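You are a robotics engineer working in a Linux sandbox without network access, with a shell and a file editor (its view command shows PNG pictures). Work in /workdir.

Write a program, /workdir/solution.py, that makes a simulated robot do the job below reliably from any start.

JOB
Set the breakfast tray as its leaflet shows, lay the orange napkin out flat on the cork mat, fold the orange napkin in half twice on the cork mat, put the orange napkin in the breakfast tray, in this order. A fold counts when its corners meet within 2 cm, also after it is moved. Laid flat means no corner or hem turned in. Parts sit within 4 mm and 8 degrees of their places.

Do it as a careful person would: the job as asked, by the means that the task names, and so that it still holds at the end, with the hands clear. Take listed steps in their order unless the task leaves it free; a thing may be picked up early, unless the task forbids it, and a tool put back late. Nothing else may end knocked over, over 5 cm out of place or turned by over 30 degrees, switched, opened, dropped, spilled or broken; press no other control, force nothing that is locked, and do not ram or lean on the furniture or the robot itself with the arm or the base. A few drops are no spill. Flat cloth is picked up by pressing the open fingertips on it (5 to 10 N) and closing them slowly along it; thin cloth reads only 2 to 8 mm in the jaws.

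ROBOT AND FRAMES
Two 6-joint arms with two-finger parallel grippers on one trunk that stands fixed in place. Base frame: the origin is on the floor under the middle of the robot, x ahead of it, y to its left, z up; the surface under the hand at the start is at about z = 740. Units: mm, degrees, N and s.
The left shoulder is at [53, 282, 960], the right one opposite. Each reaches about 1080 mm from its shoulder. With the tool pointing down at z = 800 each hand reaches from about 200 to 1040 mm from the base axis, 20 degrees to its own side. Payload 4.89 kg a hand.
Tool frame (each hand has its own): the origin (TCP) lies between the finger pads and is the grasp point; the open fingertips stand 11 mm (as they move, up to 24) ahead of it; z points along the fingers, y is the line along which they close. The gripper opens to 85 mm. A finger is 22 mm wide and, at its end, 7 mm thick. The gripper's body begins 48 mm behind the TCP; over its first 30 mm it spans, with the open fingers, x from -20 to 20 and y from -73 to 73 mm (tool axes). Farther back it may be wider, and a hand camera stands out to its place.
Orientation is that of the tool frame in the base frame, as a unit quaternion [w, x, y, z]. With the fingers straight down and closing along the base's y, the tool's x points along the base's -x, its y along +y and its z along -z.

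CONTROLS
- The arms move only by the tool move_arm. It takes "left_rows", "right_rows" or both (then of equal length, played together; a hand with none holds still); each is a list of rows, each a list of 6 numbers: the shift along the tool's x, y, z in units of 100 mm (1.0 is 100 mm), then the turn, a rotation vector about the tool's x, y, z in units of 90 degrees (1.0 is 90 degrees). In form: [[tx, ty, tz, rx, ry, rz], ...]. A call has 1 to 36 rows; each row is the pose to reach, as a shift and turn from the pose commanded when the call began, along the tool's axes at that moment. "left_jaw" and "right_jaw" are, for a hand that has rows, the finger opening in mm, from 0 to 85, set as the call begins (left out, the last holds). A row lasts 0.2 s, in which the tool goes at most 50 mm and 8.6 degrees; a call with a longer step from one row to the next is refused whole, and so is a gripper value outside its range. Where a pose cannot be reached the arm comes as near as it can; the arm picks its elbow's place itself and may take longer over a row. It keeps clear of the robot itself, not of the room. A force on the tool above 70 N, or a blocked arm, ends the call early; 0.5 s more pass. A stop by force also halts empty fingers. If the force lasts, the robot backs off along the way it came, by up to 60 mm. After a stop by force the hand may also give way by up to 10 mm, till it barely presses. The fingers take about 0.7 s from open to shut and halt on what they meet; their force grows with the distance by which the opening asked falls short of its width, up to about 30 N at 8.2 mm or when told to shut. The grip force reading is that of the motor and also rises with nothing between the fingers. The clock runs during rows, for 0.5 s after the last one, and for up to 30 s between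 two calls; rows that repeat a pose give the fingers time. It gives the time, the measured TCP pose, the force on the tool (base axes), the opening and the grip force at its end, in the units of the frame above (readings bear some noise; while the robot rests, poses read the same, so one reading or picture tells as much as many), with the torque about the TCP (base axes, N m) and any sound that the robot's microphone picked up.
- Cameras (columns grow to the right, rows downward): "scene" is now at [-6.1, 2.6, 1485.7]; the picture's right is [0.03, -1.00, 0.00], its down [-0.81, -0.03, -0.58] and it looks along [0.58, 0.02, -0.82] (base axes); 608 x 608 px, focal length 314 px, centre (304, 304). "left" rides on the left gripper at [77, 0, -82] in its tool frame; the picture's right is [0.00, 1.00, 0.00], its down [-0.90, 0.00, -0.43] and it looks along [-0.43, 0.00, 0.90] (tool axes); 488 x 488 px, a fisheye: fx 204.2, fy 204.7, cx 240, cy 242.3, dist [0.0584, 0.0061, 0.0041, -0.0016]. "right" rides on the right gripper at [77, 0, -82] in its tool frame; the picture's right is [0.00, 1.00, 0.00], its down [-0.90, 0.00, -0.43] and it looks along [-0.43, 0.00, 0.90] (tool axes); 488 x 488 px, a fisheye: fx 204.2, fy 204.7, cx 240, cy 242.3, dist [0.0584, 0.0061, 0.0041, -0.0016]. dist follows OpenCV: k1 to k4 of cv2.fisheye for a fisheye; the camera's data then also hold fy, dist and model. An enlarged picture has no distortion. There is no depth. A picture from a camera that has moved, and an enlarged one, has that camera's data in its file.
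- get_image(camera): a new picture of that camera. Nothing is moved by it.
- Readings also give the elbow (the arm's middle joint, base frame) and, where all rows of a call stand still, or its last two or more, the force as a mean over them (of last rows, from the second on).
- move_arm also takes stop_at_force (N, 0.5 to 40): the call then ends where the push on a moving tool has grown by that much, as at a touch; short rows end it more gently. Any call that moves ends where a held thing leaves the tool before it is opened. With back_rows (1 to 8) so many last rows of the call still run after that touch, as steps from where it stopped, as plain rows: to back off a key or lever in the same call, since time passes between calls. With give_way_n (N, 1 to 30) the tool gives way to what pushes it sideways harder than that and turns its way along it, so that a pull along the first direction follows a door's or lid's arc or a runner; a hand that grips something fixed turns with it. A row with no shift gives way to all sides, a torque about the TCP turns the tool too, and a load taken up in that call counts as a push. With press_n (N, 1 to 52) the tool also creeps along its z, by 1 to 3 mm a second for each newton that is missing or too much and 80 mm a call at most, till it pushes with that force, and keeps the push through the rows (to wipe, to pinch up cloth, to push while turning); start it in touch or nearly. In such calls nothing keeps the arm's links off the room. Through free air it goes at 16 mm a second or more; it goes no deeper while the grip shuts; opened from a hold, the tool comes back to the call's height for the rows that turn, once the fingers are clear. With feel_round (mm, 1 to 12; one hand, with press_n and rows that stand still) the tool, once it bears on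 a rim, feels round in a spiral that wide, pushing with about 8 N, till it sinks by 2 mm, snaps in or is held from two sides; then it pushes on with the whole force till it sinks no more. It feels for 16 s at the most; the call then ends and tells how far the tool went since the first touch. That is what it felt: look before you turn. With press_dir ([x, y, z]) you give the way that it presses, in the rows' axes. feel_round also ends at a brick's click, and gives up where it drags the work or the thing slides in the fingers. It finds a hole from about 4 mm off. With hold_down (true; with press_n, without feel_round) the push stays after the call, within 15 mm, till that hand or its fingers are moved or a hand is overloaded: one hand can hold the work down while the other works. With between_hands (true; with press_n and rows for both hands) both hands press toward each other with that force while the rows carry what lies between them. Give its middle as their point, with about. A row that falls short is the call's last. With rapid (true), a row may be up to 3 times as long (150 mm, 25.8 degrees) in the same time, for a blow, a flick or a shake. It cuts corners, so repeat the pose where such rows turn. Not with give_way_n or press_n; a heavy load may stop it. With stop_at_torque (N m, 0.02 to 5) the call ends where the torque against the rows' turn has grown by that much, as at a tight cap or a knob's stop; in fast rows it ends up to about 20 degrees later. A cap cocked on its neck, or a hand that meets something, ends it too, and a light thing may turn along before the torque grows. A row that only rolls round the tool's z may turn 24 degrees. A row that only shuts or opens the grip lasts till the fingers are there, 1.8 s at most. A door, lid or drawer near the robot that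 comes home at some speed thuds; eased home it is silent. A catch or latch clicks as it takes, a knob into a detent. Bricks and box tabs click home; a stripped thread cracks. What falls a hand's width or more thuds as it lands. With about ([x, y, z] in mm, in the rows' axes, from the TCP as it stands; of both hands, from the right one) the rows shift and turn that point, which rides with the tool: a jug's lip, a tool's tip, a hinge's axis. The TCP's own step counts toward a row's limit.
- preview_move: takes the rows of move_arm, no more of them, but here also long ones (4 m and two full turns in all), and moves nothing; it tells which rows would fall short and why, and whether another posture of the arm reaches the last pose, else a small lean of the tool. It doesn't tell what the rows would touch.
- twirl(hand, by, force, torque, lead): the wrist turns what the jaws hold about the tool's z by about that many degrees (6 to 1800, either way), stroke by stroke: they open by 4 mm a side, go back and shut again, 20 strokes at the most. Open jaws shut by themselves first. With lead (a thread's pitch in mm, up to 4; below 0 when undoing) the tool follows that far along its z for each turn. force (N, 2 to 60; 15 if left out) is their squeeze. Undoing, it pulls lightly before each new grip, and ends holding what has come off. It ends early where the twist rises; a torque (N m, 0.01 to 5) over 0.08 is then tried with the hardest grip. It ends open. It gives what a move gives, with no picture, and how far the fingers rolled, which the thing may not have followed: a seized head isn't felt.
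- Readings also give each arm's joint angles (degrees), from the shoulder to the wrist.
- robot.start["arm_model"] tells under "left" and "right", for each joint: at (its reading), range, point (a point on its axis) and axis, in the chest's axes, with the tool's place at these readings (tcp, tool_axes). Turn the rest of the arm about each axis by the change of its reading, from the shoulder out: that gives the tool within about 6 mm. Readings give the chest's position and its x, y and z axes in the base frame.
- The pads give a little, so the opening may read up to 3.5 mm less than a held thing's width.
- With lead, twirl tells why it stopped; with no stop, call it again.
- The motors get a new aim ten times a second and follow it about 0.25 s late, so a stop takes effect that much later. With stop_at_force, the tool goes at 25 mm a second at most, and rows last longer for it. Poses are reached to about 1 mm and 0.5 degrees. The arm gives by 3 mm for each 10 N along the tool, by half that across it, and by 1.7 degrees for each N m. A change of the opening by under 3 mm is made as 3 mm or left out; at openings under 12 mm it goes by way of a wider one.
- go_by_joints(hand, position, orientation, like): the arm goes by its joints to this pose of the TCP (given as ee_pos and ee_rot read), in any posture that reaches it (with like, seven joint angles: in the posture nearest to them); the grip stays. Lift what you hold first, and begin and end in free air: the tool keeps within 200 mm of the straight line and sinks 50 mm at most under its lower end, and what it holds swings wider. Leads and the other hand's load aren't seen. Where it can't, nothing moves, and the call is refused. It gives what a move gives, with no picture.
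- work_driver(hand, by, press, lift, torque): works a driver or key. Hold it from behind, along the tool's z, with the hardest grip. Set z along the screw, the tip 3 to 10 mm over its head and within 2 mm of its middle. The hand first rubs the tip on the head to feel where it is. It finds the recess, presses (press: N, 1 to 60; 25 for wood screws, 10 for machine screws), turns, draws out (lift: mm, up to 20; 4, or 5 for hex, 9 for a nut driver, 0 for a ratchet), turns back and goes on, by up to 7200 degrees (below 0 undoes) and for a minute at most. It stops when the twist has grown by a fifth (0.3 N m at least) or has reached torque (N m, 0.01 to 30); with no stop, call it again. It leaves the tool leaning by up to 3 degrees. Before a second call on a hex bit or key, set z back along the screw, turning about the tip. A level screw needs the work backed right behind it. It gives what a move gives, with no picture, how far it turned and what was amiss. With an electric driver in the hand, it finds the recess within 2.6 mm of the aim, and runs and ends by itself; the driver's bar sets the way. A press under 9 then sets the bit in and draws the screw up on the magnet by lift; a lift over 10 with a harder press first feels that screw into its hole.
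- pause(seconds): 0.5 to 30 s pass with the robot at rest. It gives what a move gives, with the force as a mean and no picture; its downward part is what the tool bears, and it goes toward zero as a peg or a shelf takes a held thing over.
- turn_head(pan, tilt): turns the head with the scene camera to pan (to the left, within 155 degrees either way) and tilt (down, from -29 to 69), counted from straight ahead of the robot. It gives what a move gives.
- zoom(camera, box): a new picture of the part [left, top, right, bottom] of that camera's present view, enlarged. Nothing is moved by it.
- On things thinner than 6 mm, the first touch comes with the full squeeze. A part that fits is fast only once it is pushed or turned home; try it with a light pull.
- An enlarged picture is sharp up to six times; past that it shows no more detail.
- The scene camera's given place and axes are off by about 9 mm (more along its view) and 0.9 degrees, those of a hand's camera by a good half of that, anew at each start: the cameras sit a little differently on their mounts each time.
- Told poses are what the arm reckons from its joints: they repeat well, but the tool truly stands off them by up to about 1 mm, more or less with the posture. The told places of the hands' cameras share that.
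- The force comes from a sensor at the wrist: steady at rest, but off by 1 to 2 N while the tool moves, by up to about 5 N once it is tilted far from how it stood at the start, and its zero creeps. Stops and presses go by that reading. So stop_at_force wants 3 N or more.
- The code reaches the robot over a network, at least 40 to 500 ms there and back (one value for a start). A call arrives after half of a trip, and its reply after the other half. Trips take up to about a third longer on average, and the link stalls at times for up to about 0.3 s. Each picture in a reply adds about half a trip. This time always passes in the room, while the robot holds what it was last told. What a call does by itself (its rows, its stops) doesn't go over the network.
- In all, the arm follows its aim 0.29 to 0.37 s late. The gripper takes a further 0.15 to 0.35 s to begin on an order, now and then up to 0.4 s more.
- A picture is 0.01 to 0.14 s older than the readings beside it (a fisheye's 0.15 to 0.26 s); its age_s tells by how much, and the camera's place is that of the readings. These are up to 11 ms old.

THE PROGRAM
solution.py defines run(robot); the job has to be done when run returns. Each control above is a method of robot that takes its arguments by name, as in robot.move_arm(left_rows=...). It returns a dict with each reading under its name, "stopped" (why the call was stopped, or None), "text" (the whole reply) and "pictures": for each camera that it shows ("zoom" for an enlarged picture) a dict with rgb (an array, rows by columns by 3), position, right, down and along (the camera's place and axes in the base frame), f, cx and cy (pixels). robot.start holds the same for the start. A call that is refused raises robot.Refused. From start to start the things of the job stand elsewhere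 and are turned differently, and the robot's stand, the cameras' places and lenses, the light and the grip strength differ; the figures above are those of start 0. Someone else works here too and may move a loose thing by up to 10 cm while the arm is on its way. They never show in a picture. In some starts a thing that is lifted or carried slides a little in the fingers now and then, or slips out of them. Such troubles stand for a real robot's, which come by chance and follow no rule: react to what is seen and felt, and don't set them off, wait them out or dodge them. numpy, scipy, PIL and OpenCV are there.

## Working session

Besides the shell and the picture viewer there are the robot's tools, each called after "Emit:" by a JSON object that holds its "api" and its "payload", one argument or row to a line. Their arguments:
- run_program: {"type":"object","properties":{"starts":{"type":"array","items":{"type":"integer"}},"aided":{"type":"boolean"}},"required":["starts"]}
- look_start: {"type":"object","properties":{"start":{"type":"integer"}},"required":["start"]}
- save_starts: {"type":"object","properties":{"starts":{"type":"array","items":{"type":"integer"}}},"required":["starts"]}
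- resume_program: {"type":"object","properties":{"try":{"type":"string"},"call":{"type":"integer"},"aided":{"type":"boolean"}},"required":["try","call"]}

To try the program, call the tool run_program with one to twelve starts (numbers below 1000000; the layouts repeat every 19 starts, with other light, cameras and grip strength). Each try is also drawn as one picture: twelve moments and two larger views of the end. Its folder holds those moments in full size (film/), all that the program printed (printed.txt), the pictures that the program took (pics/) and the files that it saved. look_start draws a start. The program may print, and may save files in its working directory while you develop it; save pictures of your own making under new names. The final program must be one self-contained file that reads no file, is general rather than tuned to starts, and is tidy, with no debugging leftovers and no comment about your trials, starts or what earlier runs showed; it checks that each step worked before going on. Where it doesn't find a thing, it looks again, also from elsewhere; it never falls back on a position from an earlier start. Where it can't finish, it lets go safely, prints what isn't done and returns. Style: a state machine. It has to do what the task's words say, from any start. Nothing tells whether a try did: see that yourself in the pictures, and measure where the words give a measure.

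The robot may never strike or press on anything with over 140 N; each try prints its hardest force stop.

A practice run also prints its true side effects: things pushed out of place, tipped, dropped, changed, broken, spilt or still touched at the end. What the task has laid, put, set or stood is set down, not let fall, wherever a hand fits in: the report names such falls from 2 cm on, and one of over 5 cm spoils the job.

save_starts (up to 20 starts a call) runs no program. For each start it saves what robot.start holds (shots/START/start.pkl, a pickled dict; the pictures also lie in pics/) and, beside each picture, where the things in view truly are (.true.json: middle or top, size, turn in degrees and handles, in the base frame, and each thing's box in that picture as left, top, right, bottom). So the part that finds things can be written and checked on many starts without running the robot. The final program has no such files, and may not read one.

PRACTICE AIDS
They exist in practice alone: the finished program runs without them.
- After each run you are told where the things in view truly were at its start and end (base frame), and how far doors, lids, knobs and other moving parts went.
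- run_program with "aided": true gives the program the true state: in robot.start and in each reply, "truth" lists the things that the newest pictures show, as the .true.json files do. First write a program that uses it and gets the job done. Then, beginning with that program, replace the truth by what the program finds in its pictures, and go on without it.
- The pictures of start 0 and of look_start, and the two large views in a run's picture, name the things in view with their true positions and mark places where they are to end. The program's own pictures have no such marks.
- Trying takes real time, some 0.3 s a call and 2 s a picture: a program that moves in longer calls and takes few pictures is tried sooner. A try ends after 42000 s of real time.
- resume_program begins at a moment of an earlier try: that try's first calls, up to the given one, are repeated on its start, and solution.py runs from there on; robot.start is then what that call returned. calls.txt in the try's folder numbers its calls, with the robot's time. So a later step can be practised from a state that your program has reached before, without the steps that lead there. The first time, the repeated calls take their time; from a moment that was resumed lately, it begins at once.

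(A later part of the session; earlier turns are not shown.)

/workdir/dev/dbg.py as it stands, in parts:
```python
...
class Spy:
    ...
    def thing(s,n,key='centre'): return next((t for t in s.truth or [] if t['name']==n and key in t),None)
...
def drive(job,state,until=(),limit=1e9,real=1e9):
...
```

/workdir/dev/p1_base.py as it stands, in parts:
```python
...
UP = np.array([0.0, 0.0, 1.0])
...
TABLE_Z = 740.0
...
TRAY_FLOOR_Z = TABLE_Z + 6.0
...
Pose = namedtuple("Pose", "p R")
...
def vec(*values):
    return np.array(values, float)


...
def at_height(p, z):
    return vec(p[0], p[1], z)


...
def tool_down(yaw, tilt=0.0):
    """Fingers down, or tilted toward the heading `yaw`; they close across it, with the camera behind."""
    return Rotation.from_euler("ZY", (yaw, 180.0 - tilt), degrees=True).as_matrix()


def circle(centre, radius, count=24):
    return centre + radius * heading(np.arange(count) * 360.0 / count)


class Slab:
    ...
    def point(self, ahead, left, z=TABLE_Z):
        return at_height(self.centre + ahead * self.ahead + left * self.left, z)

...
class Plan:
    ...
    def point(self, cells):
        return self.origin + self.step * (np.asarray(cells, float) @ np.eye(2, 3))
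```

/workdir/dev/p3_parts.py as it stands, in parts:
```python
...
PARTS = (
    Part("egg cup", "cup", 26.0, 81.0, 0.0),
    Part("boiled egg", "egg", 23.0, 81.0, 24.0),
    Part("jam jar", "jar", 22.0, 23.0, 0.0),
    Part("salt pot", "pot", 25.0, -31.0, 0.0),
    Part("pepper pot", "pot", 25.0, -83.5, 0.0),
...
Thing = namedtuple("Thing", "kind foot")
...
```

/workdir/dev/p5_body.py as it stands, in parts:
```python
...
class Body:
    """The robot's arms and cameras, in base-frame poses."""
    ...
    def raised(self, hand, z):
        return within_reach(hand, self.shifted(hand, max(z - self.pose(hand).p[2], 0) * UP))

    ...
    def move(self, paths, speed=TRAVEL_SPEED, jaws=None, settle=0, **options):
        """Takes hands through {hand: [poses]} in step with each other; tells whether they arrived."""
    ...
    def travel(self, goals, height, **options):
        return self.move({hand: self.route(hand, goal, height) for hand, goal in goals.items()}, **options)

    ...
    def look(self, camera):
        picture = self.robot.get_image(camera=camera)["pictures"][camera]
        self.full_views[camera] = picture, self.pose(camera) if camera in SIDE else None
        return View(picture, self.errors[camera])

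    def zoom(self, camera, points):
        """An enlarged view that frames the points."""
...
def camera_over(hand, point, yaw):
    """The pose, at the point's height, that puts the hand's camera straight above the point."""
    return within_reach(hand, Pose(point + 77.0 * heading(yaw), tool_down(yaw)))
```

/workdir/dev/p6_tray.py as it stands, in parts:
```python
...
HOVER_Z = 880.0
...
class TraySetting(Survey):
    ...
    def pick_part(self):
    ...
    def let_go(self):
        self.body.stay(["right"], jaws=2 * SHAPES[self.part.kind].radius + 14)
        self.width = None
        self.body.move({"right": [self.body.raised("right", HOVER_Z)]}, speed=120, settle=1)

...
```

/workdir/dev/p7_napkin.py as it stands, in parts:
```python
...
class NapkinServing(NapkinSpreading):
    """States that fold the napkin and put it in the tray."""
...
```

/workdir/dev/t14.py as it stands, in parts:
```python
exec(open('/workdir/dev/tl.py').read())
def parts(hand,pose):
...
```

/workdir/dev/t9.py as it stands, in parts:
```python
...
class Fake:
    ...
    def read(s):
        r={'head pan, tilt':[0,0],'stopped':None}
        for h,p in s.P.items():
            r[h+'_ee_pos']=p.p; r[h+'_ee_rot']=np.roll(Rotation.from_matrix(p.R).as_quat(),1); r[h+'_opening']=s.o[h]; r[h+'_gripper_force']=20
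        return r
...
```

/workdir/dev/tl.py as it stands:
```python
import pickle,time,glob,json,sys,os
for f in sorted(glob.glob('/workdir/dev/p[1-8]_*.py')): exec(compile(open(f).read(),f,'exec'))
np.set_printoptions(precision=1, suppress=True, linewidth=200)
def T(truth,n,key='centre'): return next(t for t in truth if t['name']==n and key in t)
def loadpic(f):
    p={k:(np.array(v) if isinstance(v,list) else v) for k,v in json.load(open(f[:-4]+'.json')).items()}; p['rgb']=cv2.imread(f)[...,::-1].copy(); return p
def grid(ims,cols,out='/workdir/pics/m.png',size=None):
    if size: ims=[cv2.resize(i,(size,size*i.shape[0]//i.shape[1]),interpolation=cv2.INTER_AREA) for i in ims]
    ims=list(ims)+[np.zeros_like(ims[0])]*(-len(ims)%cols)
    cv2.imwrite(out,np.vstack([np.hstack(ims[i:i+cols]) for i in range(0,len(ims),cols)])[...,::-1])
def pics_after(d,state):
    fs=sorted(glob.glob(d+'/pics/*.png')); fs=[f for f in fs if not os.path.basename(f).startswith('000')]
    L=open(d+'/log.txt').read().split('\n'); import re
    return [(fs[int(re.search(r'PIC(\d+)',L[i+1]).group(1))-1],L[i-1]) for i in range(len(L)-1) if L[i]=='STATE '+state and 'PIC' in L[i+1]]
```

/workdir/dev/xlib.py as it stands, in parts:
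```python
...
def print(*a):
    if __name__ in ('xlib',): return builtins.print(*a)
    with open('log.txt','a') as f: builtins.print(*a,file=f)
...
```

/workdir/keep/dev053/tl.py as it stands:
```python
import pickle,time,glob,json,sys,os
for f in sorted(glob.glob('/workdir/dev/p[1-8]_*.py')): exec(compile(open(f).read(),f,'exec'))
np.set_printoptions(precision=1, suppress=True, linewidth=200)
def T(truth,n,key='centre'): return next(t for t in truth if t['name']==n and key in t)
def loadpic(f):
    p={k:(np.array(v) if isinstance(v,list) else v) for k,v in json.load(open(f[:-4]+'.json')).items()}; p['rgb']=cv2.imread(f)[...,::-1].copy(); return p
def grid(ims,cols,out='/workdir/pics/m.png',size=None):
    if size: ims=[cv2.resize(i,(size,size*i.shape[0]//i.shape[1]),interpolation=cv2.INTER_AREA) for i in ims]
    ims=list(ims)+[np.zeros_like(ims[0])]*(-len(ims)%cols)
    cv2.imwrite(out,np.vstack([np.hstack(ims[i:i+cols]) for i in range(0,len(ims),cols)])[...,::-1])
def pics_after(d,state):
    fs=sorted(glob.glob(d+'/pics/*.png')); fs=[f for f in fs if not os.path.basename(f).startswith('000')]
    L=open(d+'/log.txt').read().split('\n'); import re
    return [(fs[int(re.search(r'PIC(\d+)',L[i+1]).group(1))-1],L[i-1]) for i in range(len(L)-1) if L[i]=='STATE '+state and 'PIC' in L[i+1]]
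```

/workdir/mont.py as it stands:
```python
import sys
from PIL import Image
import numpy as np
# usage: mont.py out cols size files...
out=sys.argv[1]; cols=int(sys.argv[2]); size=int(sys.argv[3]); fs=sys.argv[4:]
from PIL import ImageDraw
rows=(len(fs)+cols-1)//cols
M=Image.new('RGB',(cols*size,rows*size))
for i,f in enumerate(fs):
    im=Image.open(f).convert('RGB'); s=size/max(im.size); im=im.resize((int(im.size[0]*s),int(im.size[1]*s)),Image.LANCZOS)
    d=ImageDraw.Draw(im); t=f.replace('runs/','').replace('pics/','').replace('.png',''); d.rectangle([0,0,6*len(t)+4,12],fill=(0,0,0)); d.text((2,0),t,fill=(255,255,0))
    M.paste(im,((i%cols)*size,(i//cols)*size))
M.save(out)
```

View /workdir/runs/053_start81/film.png

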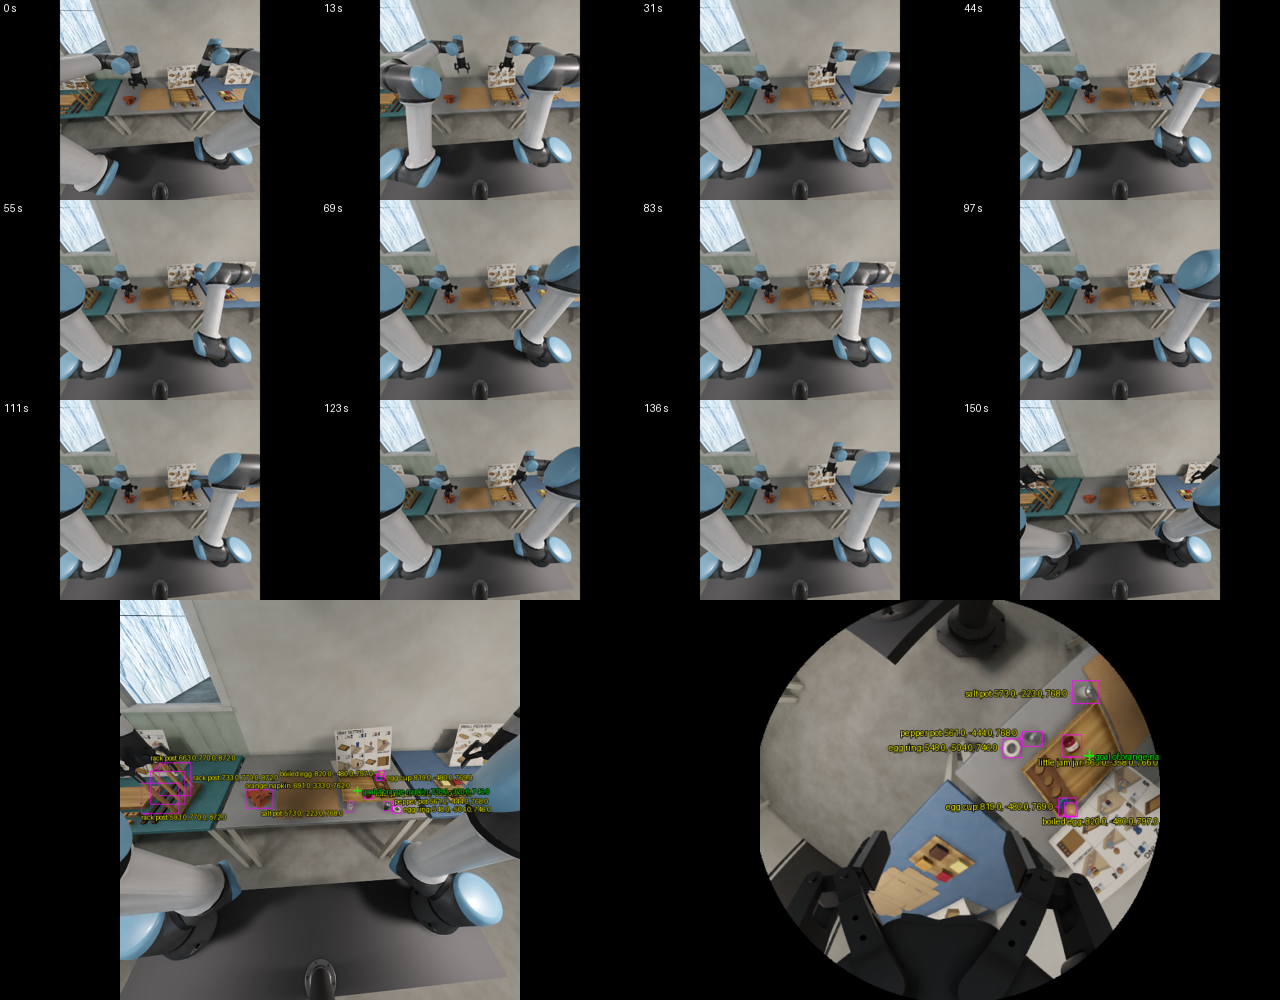

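```bash
cd /workdir && python3 mont.py pics/m.png 5 300 $(ls runs/053_start79/pics/*zoom.png | tail -27 | head -10) $(ls runs/053_start81/pics/*zoom.png | tail -27 | head -10); python3 - <<'E'
import json,glob
tr=json.load(open(glob.glob('/workdir/shots/3/pics/*right.true.json')[0]))
for t in (tr if isinstance(tr,list) else tr['things']): print(str(t)[:330])
E
```

```text
{'name': 'egg cup', 'centre': [571.0, -322.0, 763.0], 'size': [48.0, 48.0, 46.0], 'yaw': 68.0, 'tilt': 0, 'foot_top_z': [740.0, 786.0], 'box': [191, 124, 221, 155]}
{'name': 'boiled egg', 'centre': [647.0, -475.0, 771.0], 'size': [41.0, 41.0, 54.0], 'yaw': -109.0, 'tilt': 0, 'foot_top_z': [744.0, 798.0], 'box': [120, 175, 144, 198]}
{'name': 'salt pot', 'centre': [564.0, -122.0, 768.0], 'size': [32.0, 32.0, 56.0], 'yaw': -96.0, 'tilt': 0, 'foot_top_z': [740.0, 796.0], 'box': [306, 127, 335, 150]}
{'name': 'pepper pot', 'centre': [552.0, -205.0, 768.0], 'size': [32.0, 32.0, 56.0], 'yaw': -65.0, 'tilt': 0, 'foot_top_z': [740.0, 796.0], 'box': [264, 117, 288, 140]}
{'name': 'little jam jar', 'centre': [554.0, -532.0, 762.0], 'size': [39.0, 39.0, 45.0], 'yaw': -89.0, 'tilt': 0, 'foot_top_z': [740.0, 785.0], 'box': [86, 128, 119, 156]}
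{'name': 'orange napkin', 'centre': [789.0, 429.0, 760.0], 'corners': [[705.0, 394.0, 741.0], [797.0, 346.0, 746.0], [908.0, 485.0, 741.0], [792.0, 514.0, 763.0]], 'top_z': 804.0, 'own_corners': [[772.0, 451.0, 741.0], [758.0, 347.0, 742.0], [908.0, 485.0, 741.0], [837.0, 514.0, 741.0]], 'lies_open': 0.26, 'box': [441, 217, 476,
{'name': 'cork mat', 'top': [713.0, 125.0, 743.0], 'size': [380.0, 380.0], 'yaw': -90.0}
{'name': 'breakfast tray', 'top': [738.0, -220.0, 746.0], 'size': [234.0, 224.0], 'yaw': -90.0}
{'name': 'breakfast tray', 'centre': [738.0, -260.0, 752.0], 'size': [330.0, 240.0, 24.0], 'yaw': -90.0, 'tilt': 0, 'foot_top_z': [740.0, 764.0], 'box': [153, 168, 332, 275]}
{'name': 'egg ring', 'centre': [647.0, -475.0, 746.0], 'size': [48.0, 48.0, 12.0], 'yaw': -109.0, 'tilt': 0, 'foot_top_z': [740.0, 752.0], 'box': [127, 172, 150, 198]}
{'name': 'breakfast tray leaflet', 'centre': [1030.0, -212.0, 873.0], 'size': [420.0, 193.0, 265.0], 'yaw': -92.0, 'tilt': 0, 'foot_top_z': [740.0, 1005.0], 'box': [159, 291, 347, 401]}
```

View /workdir/pics/m.png

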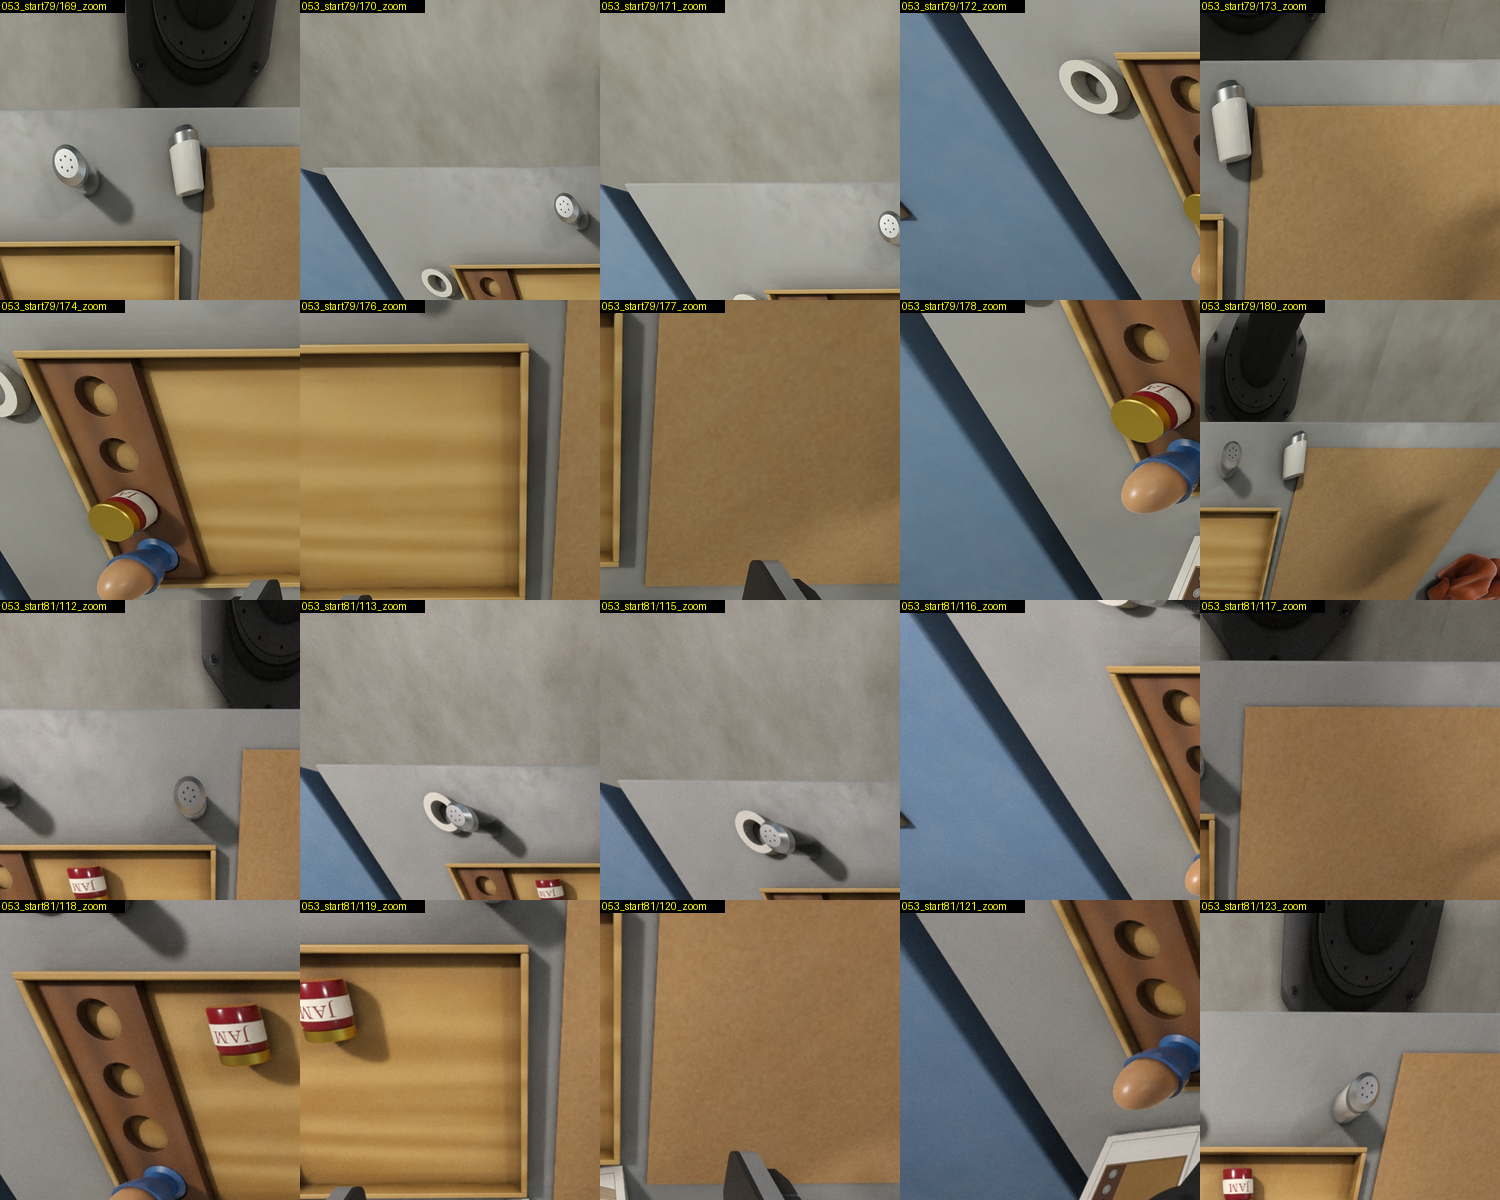

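```bash
cd /workdir && cat > dev/e10.py <<'E'
def run(robot):
    spy=Spy(robot); job=NapkinServing(Body(spy)); b=job.body
    s=drive(job,job.find_mat,until=('choose_part',))
    rng=np.random.default_rng(int(abs(robot.start['right_ee_pos'][0])*1000+abs(robot.start['left_ee_pos'][1])*10))
    spots=[(-50,90),(50,90),(0,-10),None,None]; rng.shuffle(spots:=np.array(spots,object))
    order=list(PARTS); laid=[]
    for part,spot in zip(order,spots):
        job.waiting=[part]; job.things=[]
        t=spy.thing(part.name)
        if t is None:
            b.travel({"right": camera_over("right", job.tray.point(-70,0,1020), job.tray.yaw)},HOVER_Z, jaws=85, settle=2); b.look('right'); t=spy.thing(part.name)
            if t is None: continue
        job.target=at_height(vec(*t['centre']),TABLE_Z)
        job.things=[Thing(p.kind,at_height(vec(*spy.thing(p.name)['centre']),TABLE_Z)) for p in PARTS if spy.thing(p.name)]
        s=job.pick_part()
        if s.__name__!='carry_part': continue
        foot=job.tray.point(*spot,TRAY_FLOOR_Z) if spot is not None else job.target+0
        yaw=job.tray.yaw+rng.uniform(-120,120); R=tool_down(yaw,rng.choice([-42,-42,30]))
        b.move({'right':[b.raised('right',HOVER_Z)]})
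        b.travel({'right':Pose(foot+62*UP,R)},HOVER_Z); job.let_go()
    job.waiting=list(PARTS); D=dict(tray=job.tray.place,mat=job.mat.place,err=b.errors['right'],tiles=[],close=[])
    for ahead,left,z in ((-70,0,1020),(-150,-80,980),(-120,150,980)):
        b.travel({"right": camera_over("right", job.tray.point(ahead,left,z), job.tray.yaw)},HOVER_Z, jaws=85, settle=2)
        if ahead==-70: b.look('right'); D['truth']=spy.truth
        for tile in ((-180, 130), (-180, -40), (-30, -240),(-30, -70), (-30, 100)):
            c=job.tray.point(*tile); D['tiles'].append((b.zoom('right',circle(c+40*UP,115)).picture,c))
    for part in PARTS:
        t=next((t for t in D['truth'] if t['name']==part.name),None)
        if t and t['centre'][2]>740:
            c=vec(*t['centre']); b.travel({'right':camera_over('right',at_height(c,HOVER_Z),job.tray.yaw)},HOVER_Z,jaws=85,settle=2)
            D['close'].append((b.zoom('right',circle(c,55)).picture,spy.thing(part.name) or t))
    pickle.dump(D,open('data.pkl','wb')); print([(t['name'][:4],t['tilt']) for _,t in D['close']])
E
cat > mx <<'E'
#!/bin/bash
cd /workdir; ./mk p1_base.py p2_see.py p3_parts.py p4_cloth.py p5_body.py p6_tray.py p7_napkin.py dbg.py $1
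E
chmod +x mx; ./mx e10.py
```

```text
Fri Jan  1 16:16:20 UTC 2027
```

Emit:
{"api": "run_program", "payload": {
  "starts": [95,96,97,98,99,100,104],
  "aided": true
}}

```text
start 95: the program ran to its end; ended at 163 s after 92 calls; force stops 0; side effects: none; picture: runs/054_start95/film.png
truly, at the start (base frame, mm): egg cup middle [620.0, -327.0, 763.0], turned -99.0 degrees; boiled egg middle [646.0, -480.0, 767.0], turned 27.0 degrees; salt pot middle [620.0, -168.0, 768.0], turned 9.0 degrees; pepper pot middle [616.0, -104.0, 768.0], turned 99.0 degrees; little jam jar middle [578.0, -243.0, 762.0], turned 9.0 degrees; orange napkin middle [728.0, 420.0, 760.0], its own corners [[690.0, 433.0, 743.0], [741.0, 335.0, 743.0], [768.0, 535.0, 752.0], [696.0, 510.0, 740.0]], 22% lying open; cork mat top [763.0, 125.0, 743.0], turned -90.0 degrees; breakfast tray top [788.0, -220.0, 746.0], turned -90.0 degrees; egg ring middle [606.0, -402.0, 746.0], turned -90.0 degrees; breakfast tray middle [788.0, -260.0, 752.0], turned -90.0 degrees
truly, at the end (base frame, mm): egg cup middle [801.0, -273.0, 769.0], turned -115.0 degrees; boiled egg middle [846.0, -159.0, 766.0], turned -162.0 degrees; salt pot middle [747.0, -171.0, 762.0], turned 91.0 degrees; pepper pot middle [612.0, -129.0, 768.0], turned 3.0 degrees; little jam jar middle [578.0, -243.0, 762.0], turned 9.0 degrees; orange napkin middle [728.0, 420.0, 760.0], its own corners [[690.0, 433.0, 743.0], [741.0, 335.0, 743.0], [768.0, 535.0, 752.0], [696.0, 510.0, 740.0]], 22% lying open; cork mat top [763.0, 125.0, 743.0], turned -90.0 degrees; breakfast tray top [788.0, -220.0, 746.0], turned -90.0 degrees; breakfast tray middle [788.0, -260.0, 752.0], turned -90.0 degrees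; egg ring middle [606.0, -402.0, 746.0], turned -90.0 degrees; breakfast tray leaflet middle [1066.0, -170.0, 873.0], turned -90.0 degrees
[('egg ', 0), ('boil', 100), ('salt', 90), ('pepp', 0)]

start 96: the program ran to its end; ended at 130 s after 92 calls; force stops 0; side effects: none; picture: runs/054_start96/film.png
truly, at the start (base frame, mm): egg cup middle [499.0, -271.0, 763.0], turned -81.0 degrees; boiled egg middle [517.0, -383.0, 771.0], turned -94.0 degrees; salt pot middle [513.0, -181.0, 768.0], turned -163.0 degrees; pepper pot middle [530.0, -61.0, 768.0], turned -5.0 degrees; little jam jar middle [514.0, -457.0, 762.0], turned 66.0 degrees; orange napkin middle [657.0, 454.0, 758.0], its own corners [[615.0, 467.0, 745.0], [640.0, 379.0, 741.0], [657.0, 536.0, 756.0], [644.0, 545.0, 741.0]], 20% lying open; cork mat top [663.0, 175.0, 743.0], turned -90.0 degrees; breakfast tray top [688.0, -170.0, 746.0], turned -90.0 degrees; breakfast tray middle [688.0, -210.0, 752.0], turned -90.0 degrees; egg ring middle [517.0, -383.0, 746.0], turned -94.0 degrees; breakfast tray leaflet middle [981.0, -174.0, 873.0], turned -92.0 degrees
truly, at the end (base frame, mm): egg cup middle [671.0, -204.0, 769.0], turned -119.0 degrees; boiled egg middle [754.0, -136.0, 767.0], turned -110.0 degrees; salt pot middle [646.0, -111.0, 762.0], turned -33.0 degrees; pepper pot middle [531.0, -85.0, 756.0], turned -66.0 degrees; little jam jar middle [514.0, -457.0, 762.0], turned 66.0 degrees; orange napkin middle [657.0, 454.0, 758.0], its own corners [[615.0, 467.0, 745.0], [640.0, 379.0, 741.0], [657.0, 536.0, 756.0], [644.0, 545.0, 741.0]], 20% lying open; cork mat top [663.0, 175.0, 743.0], turned -90.0 degrees; breakfast tray top [688.0, -170.0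, 746.0], turned -90.0 degrees; breakfast tray middle [688.0, -210.0, 752.0], turned -90.0 degrees; egg ring middle [517.0, -384.0, 746.0], turned -94.0 degrees; breakfast tray leaflet middle [981.0, -174.0, 873.0], turned -92.0 degrees
[('egg ', 0), ('boil', 117), ('salt', 90), ('pepp', 90)]

start 97: the program ran to its end; ended at 136 s after 85 calls; force stops 0; side effects: none; picture: runs/054_start97/film.png
truly, at the start (base frame, mm): egg cup middle [447.0, -327.0, 763.0], turned 118.0 degrees; boiled egg middle [446.0, -642.0, 767.0], turned 97.0 degrees; salt pot middle [469.0, -488.0, 768.0], turned 155.0 degrees; pepper pot middle [407.0, -243.0, 768.0], turned 135.0 degrees; little jam jar middle [456.0, -409.0, 762.0], turned 104.0 degrees; orange napkin middle [592.0, 258.0, 761.0], its own corners [[566.0, 281.0, 741.0], [604.0, 177.0, 743.0], [542.0, 284.0, 741.0], [581.0, 363.0, 741.0]], 19% lying open; cork mat top [613.0, -25.0, 743.0], turned -90.0 degrees; breakfast tray top [638.0, -370.0, 746.0], turned -90.0 degrees; breakfast tray middle [638.0, -410.0, 752.0], turned -90.0 degrees; egg ring middle [456.0, -552.0, 746.0], turned -90.0 degrees; breakfast tray leaflet middle [922.0, -429.0, 873.0], turned -83.0 degrees
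truly, at the end (base frame, mm): egg cup middle [439.0, -295.0, 763.0], turned 47.0 degrees; salt pot middle [419.0, -434.0, 768.0], turned 149.0 degrees; pepper pot middle [698.0, -324.0, 762.0], turned 37.0 degrees; little jam jar middle [456.0, -409.0, 762.0], turned 104.0 degrees; orange napkin middle [592.0, 258.0, 761.0], its own corners [[566.0, 281.0, 741.0], [604.0, 177.0, 743.0], [542.0, 284.0, 741.0], [581.0, 363.0, 741.0]], 19% lying open; cork mat top [613.0, -25.0, 743.0], turned -90.0 degrees; breakfast tray top [638.0, -370.0, 746.0], turned -90.0 degrees; breakfast tray leaflet middle [922.0, -429.0, 873.0], turned -83.0 degrees; breakfast tray middle [638.0, -410.0, 752.0], turned -90.0 degrees; egg ring middle [456.0, -552.0, 746.0], turned -90.0 degrees
[('egg ', 0), ('boil', 113), ('salt', 0), ('pepp', 90)]

start 98: the program ran to its end; ended at 132 s after 92 calls; force stops 0; side effects: none; picture: runs/054_start98/film.png
truly, at the start (base frame, mm): egg cup middle [571.0, -322.0, 763.0], turned 68.0 degrees; boiled egg middle [647.0, -475.0, 771.0], turned -109.0 degrees; salt pot middle [564.0, -122.0, 768.0], turned -96.0 degrees; pepper pot middle [552.0, -205.0, 768.0], turned -65.0 degrees; little jam jar middle [554.0, -532.0, 762.0], turned -89.0 degrees; orange napkin middle [789.0, 429.0, 760.0], its own corners [[772.0, 451.0, 741.0], [758.0, 347.0, 742.0], [908.0, 485.0, 741.0], [837.0, 514.0, 741.0]], 26% lying open; cork mat top [713.0, 125.0, 743.0], turned -90.0 degrees; breakfast tray top [738.0, -220.0, 746.0], turned -90.0 degrees; breakfast tray middle [738.0, -260.0, 752.0], turned -90.0 degrees; egg ring middle [647.0, -475.0, 746.0], turned -109.0 degrees
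truly, at the end (base frame, mm): egg cup middle [771.0, -193.0, 769.0], turned 99.0 degrees; boiled egg middle [693.0, -195.0, 767.0], turned 16.0 degrees; salt pot middle [570.0, -127.0, 756.0], turned -106.0 degrees; pepper pot middle [557.0, -208.0, 756.0], turned -125.0 degrees; little jam jar middle [554.0, -532.0, 762.0], turned -89.0 degrees; orange napkin middle [789.0, 429.0, 760.0], its own corners [[772.0, 451.0, 741.0], [758.0, 347.0, 742.0], [908.0, 485.0, 741.0], [837.0, 514.0, 741.0]], 26% lying open; cork mat top [713.0, 125.0, 743.0], turned -90.0 degrees; breakfast tray top [738.0, -220.0, 746.0], turned -90.0 degrees; breakfast tray middle [738.0, -260.0, 752.0], turned -90.0 degrees; egg ring middle [647.0, -474.0, 746.0], turned -109.0 degrees; breakfast tray leaflet middle [1030.0, -212.0, 873.0], turned -92.0 degrees
[('egg ', 0), ('boil', 112), ('salt', 90), ('pepp', 90)]

start 99: the program ran to its end; ended at 152 s after 92 calls; force stops 0; side effects: none; picture: runs/054_start99/film.png
truly, at the start (base frame, mm): egg cup middle [506.0, -329.0, 763.0], turned -80.0 degrees; boiled egg middle [517.0, -405.0, 771.0], turned -71.0 degrees; salt pot middle [478.0, -104.0, 768.0], turned 72.0 degrees; pepper pot middle [605.0, -482.0, 768.0], turned 123.0 degrees; little jam jar middle [509.0, -222.0, 762.0], turned -91.0 degrees; orange napkin middle [658.0, 467.0, 762.0], its own corners [[655.0, 504.0, 741.0], [620.0, 389.0, 741.0], [645.0, 458.0, 795.0], [721.0, 575.0, 741.0]], 23% lying open; cork mat top [663.0, 125.0, 743.0], turned -90.0 degrees; breakfast tray top [688.0, -220.0, 746.0], turned -90.0 degrees; egg ring middle [517.0, -405.0, 746.0], turned -71.0 degrees; breakfast tray middle [688.0, -260.0,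 752.0], turned -90.0 degrees
truly, at the end (base frame, mm): egg cup middle [670.0, -253.0, 769.0], turned -120.0 degrees; boiled egg middle [522.0, -408.0, 769.0], turned -121.0 degrees; salt pot middle [717.0, -150.0, 762.0], turned 152.0 degrees; pepper pot middle [608.0, -472.0, 756.0], turned 2.0 degrees; little jam jar middle [509.0, -222.0, 762.0], turned -91.0 degrees; orange napkin middle [658.0, 467.0, 762.0], its own corners [[655.0, 504.0, 741.0], [620.0, 389.0, 741.0], [645.0, 458.0, 795.0], [721.0, 575.0, 741.0]], 23% lying open; cork mat top [663.0, 125.0, 743.0], turned -90.0 degrees; breakfast tray top [688.0, -220.0, 746.0], turned -90.0 degrees; egg ring middle [519.0, -406.0, 746.0], turned -72.0 degrees; breakfast tray middle [688.0, -260.0, 752.0], turned -90.0 degrees; breakfast tray leaflet middle [961.0, -266.0, 873.0], turned -96.0 degrees; lemon square middle [688.0, -812.0, 762.0], turned -92.0 degrees; brownie middle [588.0, -812.0, 762.0], turned -87.0 degrees; cooling board middle [638.0, -855.0, 745.0], turned -90.0 degrees; raspberry square middle [688.0, -898.0, 762.0], turned -85.0 degrees
[('egg ', 0), ('boil', 77), ('salt', 90), ('pepp', 90)]

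start 100: the program ran to its end; ended at 135 s after 92 calls; force stops 0; side effects: none; picture: runs/054_start100/film.png
truly, at the start (base frame, mm): egg cup middle [665.0, -596.0, 763.0], turned -92.0 degrees; boiled egg middle [548.0, -504.0, 771.0], turned -95.0 degrees; salt pot middle [573.0, -223.0, 768.0], turned 11.0 degrees; pepper pot middle [561.0, -444.0, 768.0], turned 94.0 degrees; little jam jar middle [560.0, -346.0, 762.0], turned -82.0 degrees; orange napkin middle [691.0, 333.0, 762.0], its own corners [[673.0, 370.0, 742.0], [653.0, 260.0, 742.0], [642.0, 349.0, 786.0], [725.0, 425.0, 741.0]], 18% lying open; cork mat top [713.0, 25.0, 743.0], turned -90.0 degrees; breakfast tray top [738.0, -320.0, 746.0], turned -90.0 degrees; egg ring middle [548.0, -504.0, 746.0], turned -95.0 degrees; breakfast tray middle [738.0, -360.0, 752.0], turned -90.0 degrees
truly, at the end (base frame, mm): egg cup middle [717.0, -365.0, 769.0], turned -106.0 degrees; boiled egg middle [552.0, -512.0, 769.0], turned -128.0 degrees; salt pot middle [791.0, -282.0, 762.0], turned 11.0 degrees; pepper pot middle [600.0, -451.0, 756.0], turned -174.0 degrees; little jam jar middle [560.0, -346.0, 762.0], turned -82.0 degrees; orange napkin middle [691.0, 333.0, 762.0], its own corners [[673.0, 370.0, 742.0], [653.0, 260.0, 742.0], [642.0, 349.0, 786.0], [725.0, 425.0, 741.0]], 18% lying open; cork mat top [713.0, 25.0, 743.0], turned -90.0 degrees; breakfast tray top [738.0, -320.0, 746.0], turned -90.0 degrees; breakfast tray middle [738.0, -360.0, 752.0], turned -90.0 degrees; egg ring middle [549.0, -509.0, 746.0], turned -99.0 degrees; breakfast tray leaflet middle [1000.0, -386.0, 873.0], turned -82.0 degrees
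[('egg ', 0), ('boil', 75), ('salt', 90), ('pepp', 90)]

start 104: the program ran to its end; ended at 141 s after 92 calls; force stops 0; side effects: none; picture: runs/054_start104/film.png
truly, at the start (base frame, mm): egg cup middle [645.0, -373.0, 763.0], turned -8.0 degrees; boiled egg middle [673.0, -515.0, 767.0], turned -106.0 degrees; salt pot middle [653.0, -188.0, 768.0], turned 72.0 degrees; pepper pot middle [759.0, -527.0, 768.0], turned 44.0 degrees; little jam jar middle [667.0, -300.0, 762.0], turned 73.0 degrees; orange napkin middle [785.0, 366.0, 763.0], its own corners [[781.0, 395.0, 741.0], [769.0, 280.0, 742.0], [754.0, 336.0, 786.0], [818.0, 465.0, 741.0]], 19% lying open; cork mat top [813.0, 75.0, 743.0], turned -90.0 degrees; breakfast tray top [838.0, -270.0, 746.0], turned -90.0 degrees; breakfast tray middle [838.0, -310.0, 752.0], turned -90.0 degrees; egg ring middle [656.0, -452.0, 746.0], turned -90.0 degrees; breakfast tray leaflet middle [1113.0, -256.0, 873.0], turned -94.0 degrees
truly, at the end (base frame, mm): egg cup middle [670.0, -344.0, 763.0], turned 155.0 degrees; salt pot middle [839.0, -248.0, 762.0], turned 46.0 degrees; pepper pot middle [788.0, -205.0, 762.0], turned -13.0 degrees; little jam jar middle [667.0, -299.0, 762.0], turned 73.0 degrees; orange napkin middle [785.0, 366.0, 763.0], its own corners [[781.0, 395.0, 741.0], [769.0, 280.0, 742.0], [754.0, 336.0, 786.0], [818.0, 465.0, 741.0]], 19% lying open; cork mat top [813.0, 75.0, 743.0], turned -90.0 degrees; breakfast tray top [838.0, -270.0, 746.0], turned -90.0 degrees; breakfast tray middle [838.0, -310.0, 752.0], turned -90.0 degrees; breakfast tray leaflet middle [1113.0, -256.0, 873.0], turned -94.0 degrees; egg ring middle [656.0, -452.0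, 746.0], turned -90.0 degrees
[('egg ', 0), ('boil', 117), ('salt', 90), ('pepp', 90)]
```

```bash
cd /workdir && cat > dev/t15.py <<'E'
exec(open('/workdir/dev/tl.py').read())
ims=[]
for f in sorted(glob.glob('/workdir/runs/%s_*/data.pkl'%sys.argv[1])):
    D=pickle.load(open(f,'rb'))
    for p,t in D['close']:
        if t['tilt']>20:
            im=p['rgb'].copy(); cv2.putText(im,'%s %d %d'%(t['name'][:4],t['tilt'],t['centre'][2]),(5,40),0,1.3,(255,255,0),3); ims.append(im)
grid(ims,6,size=250)
E
python3 dev/t15.py 054
```

```text
(no output)
```

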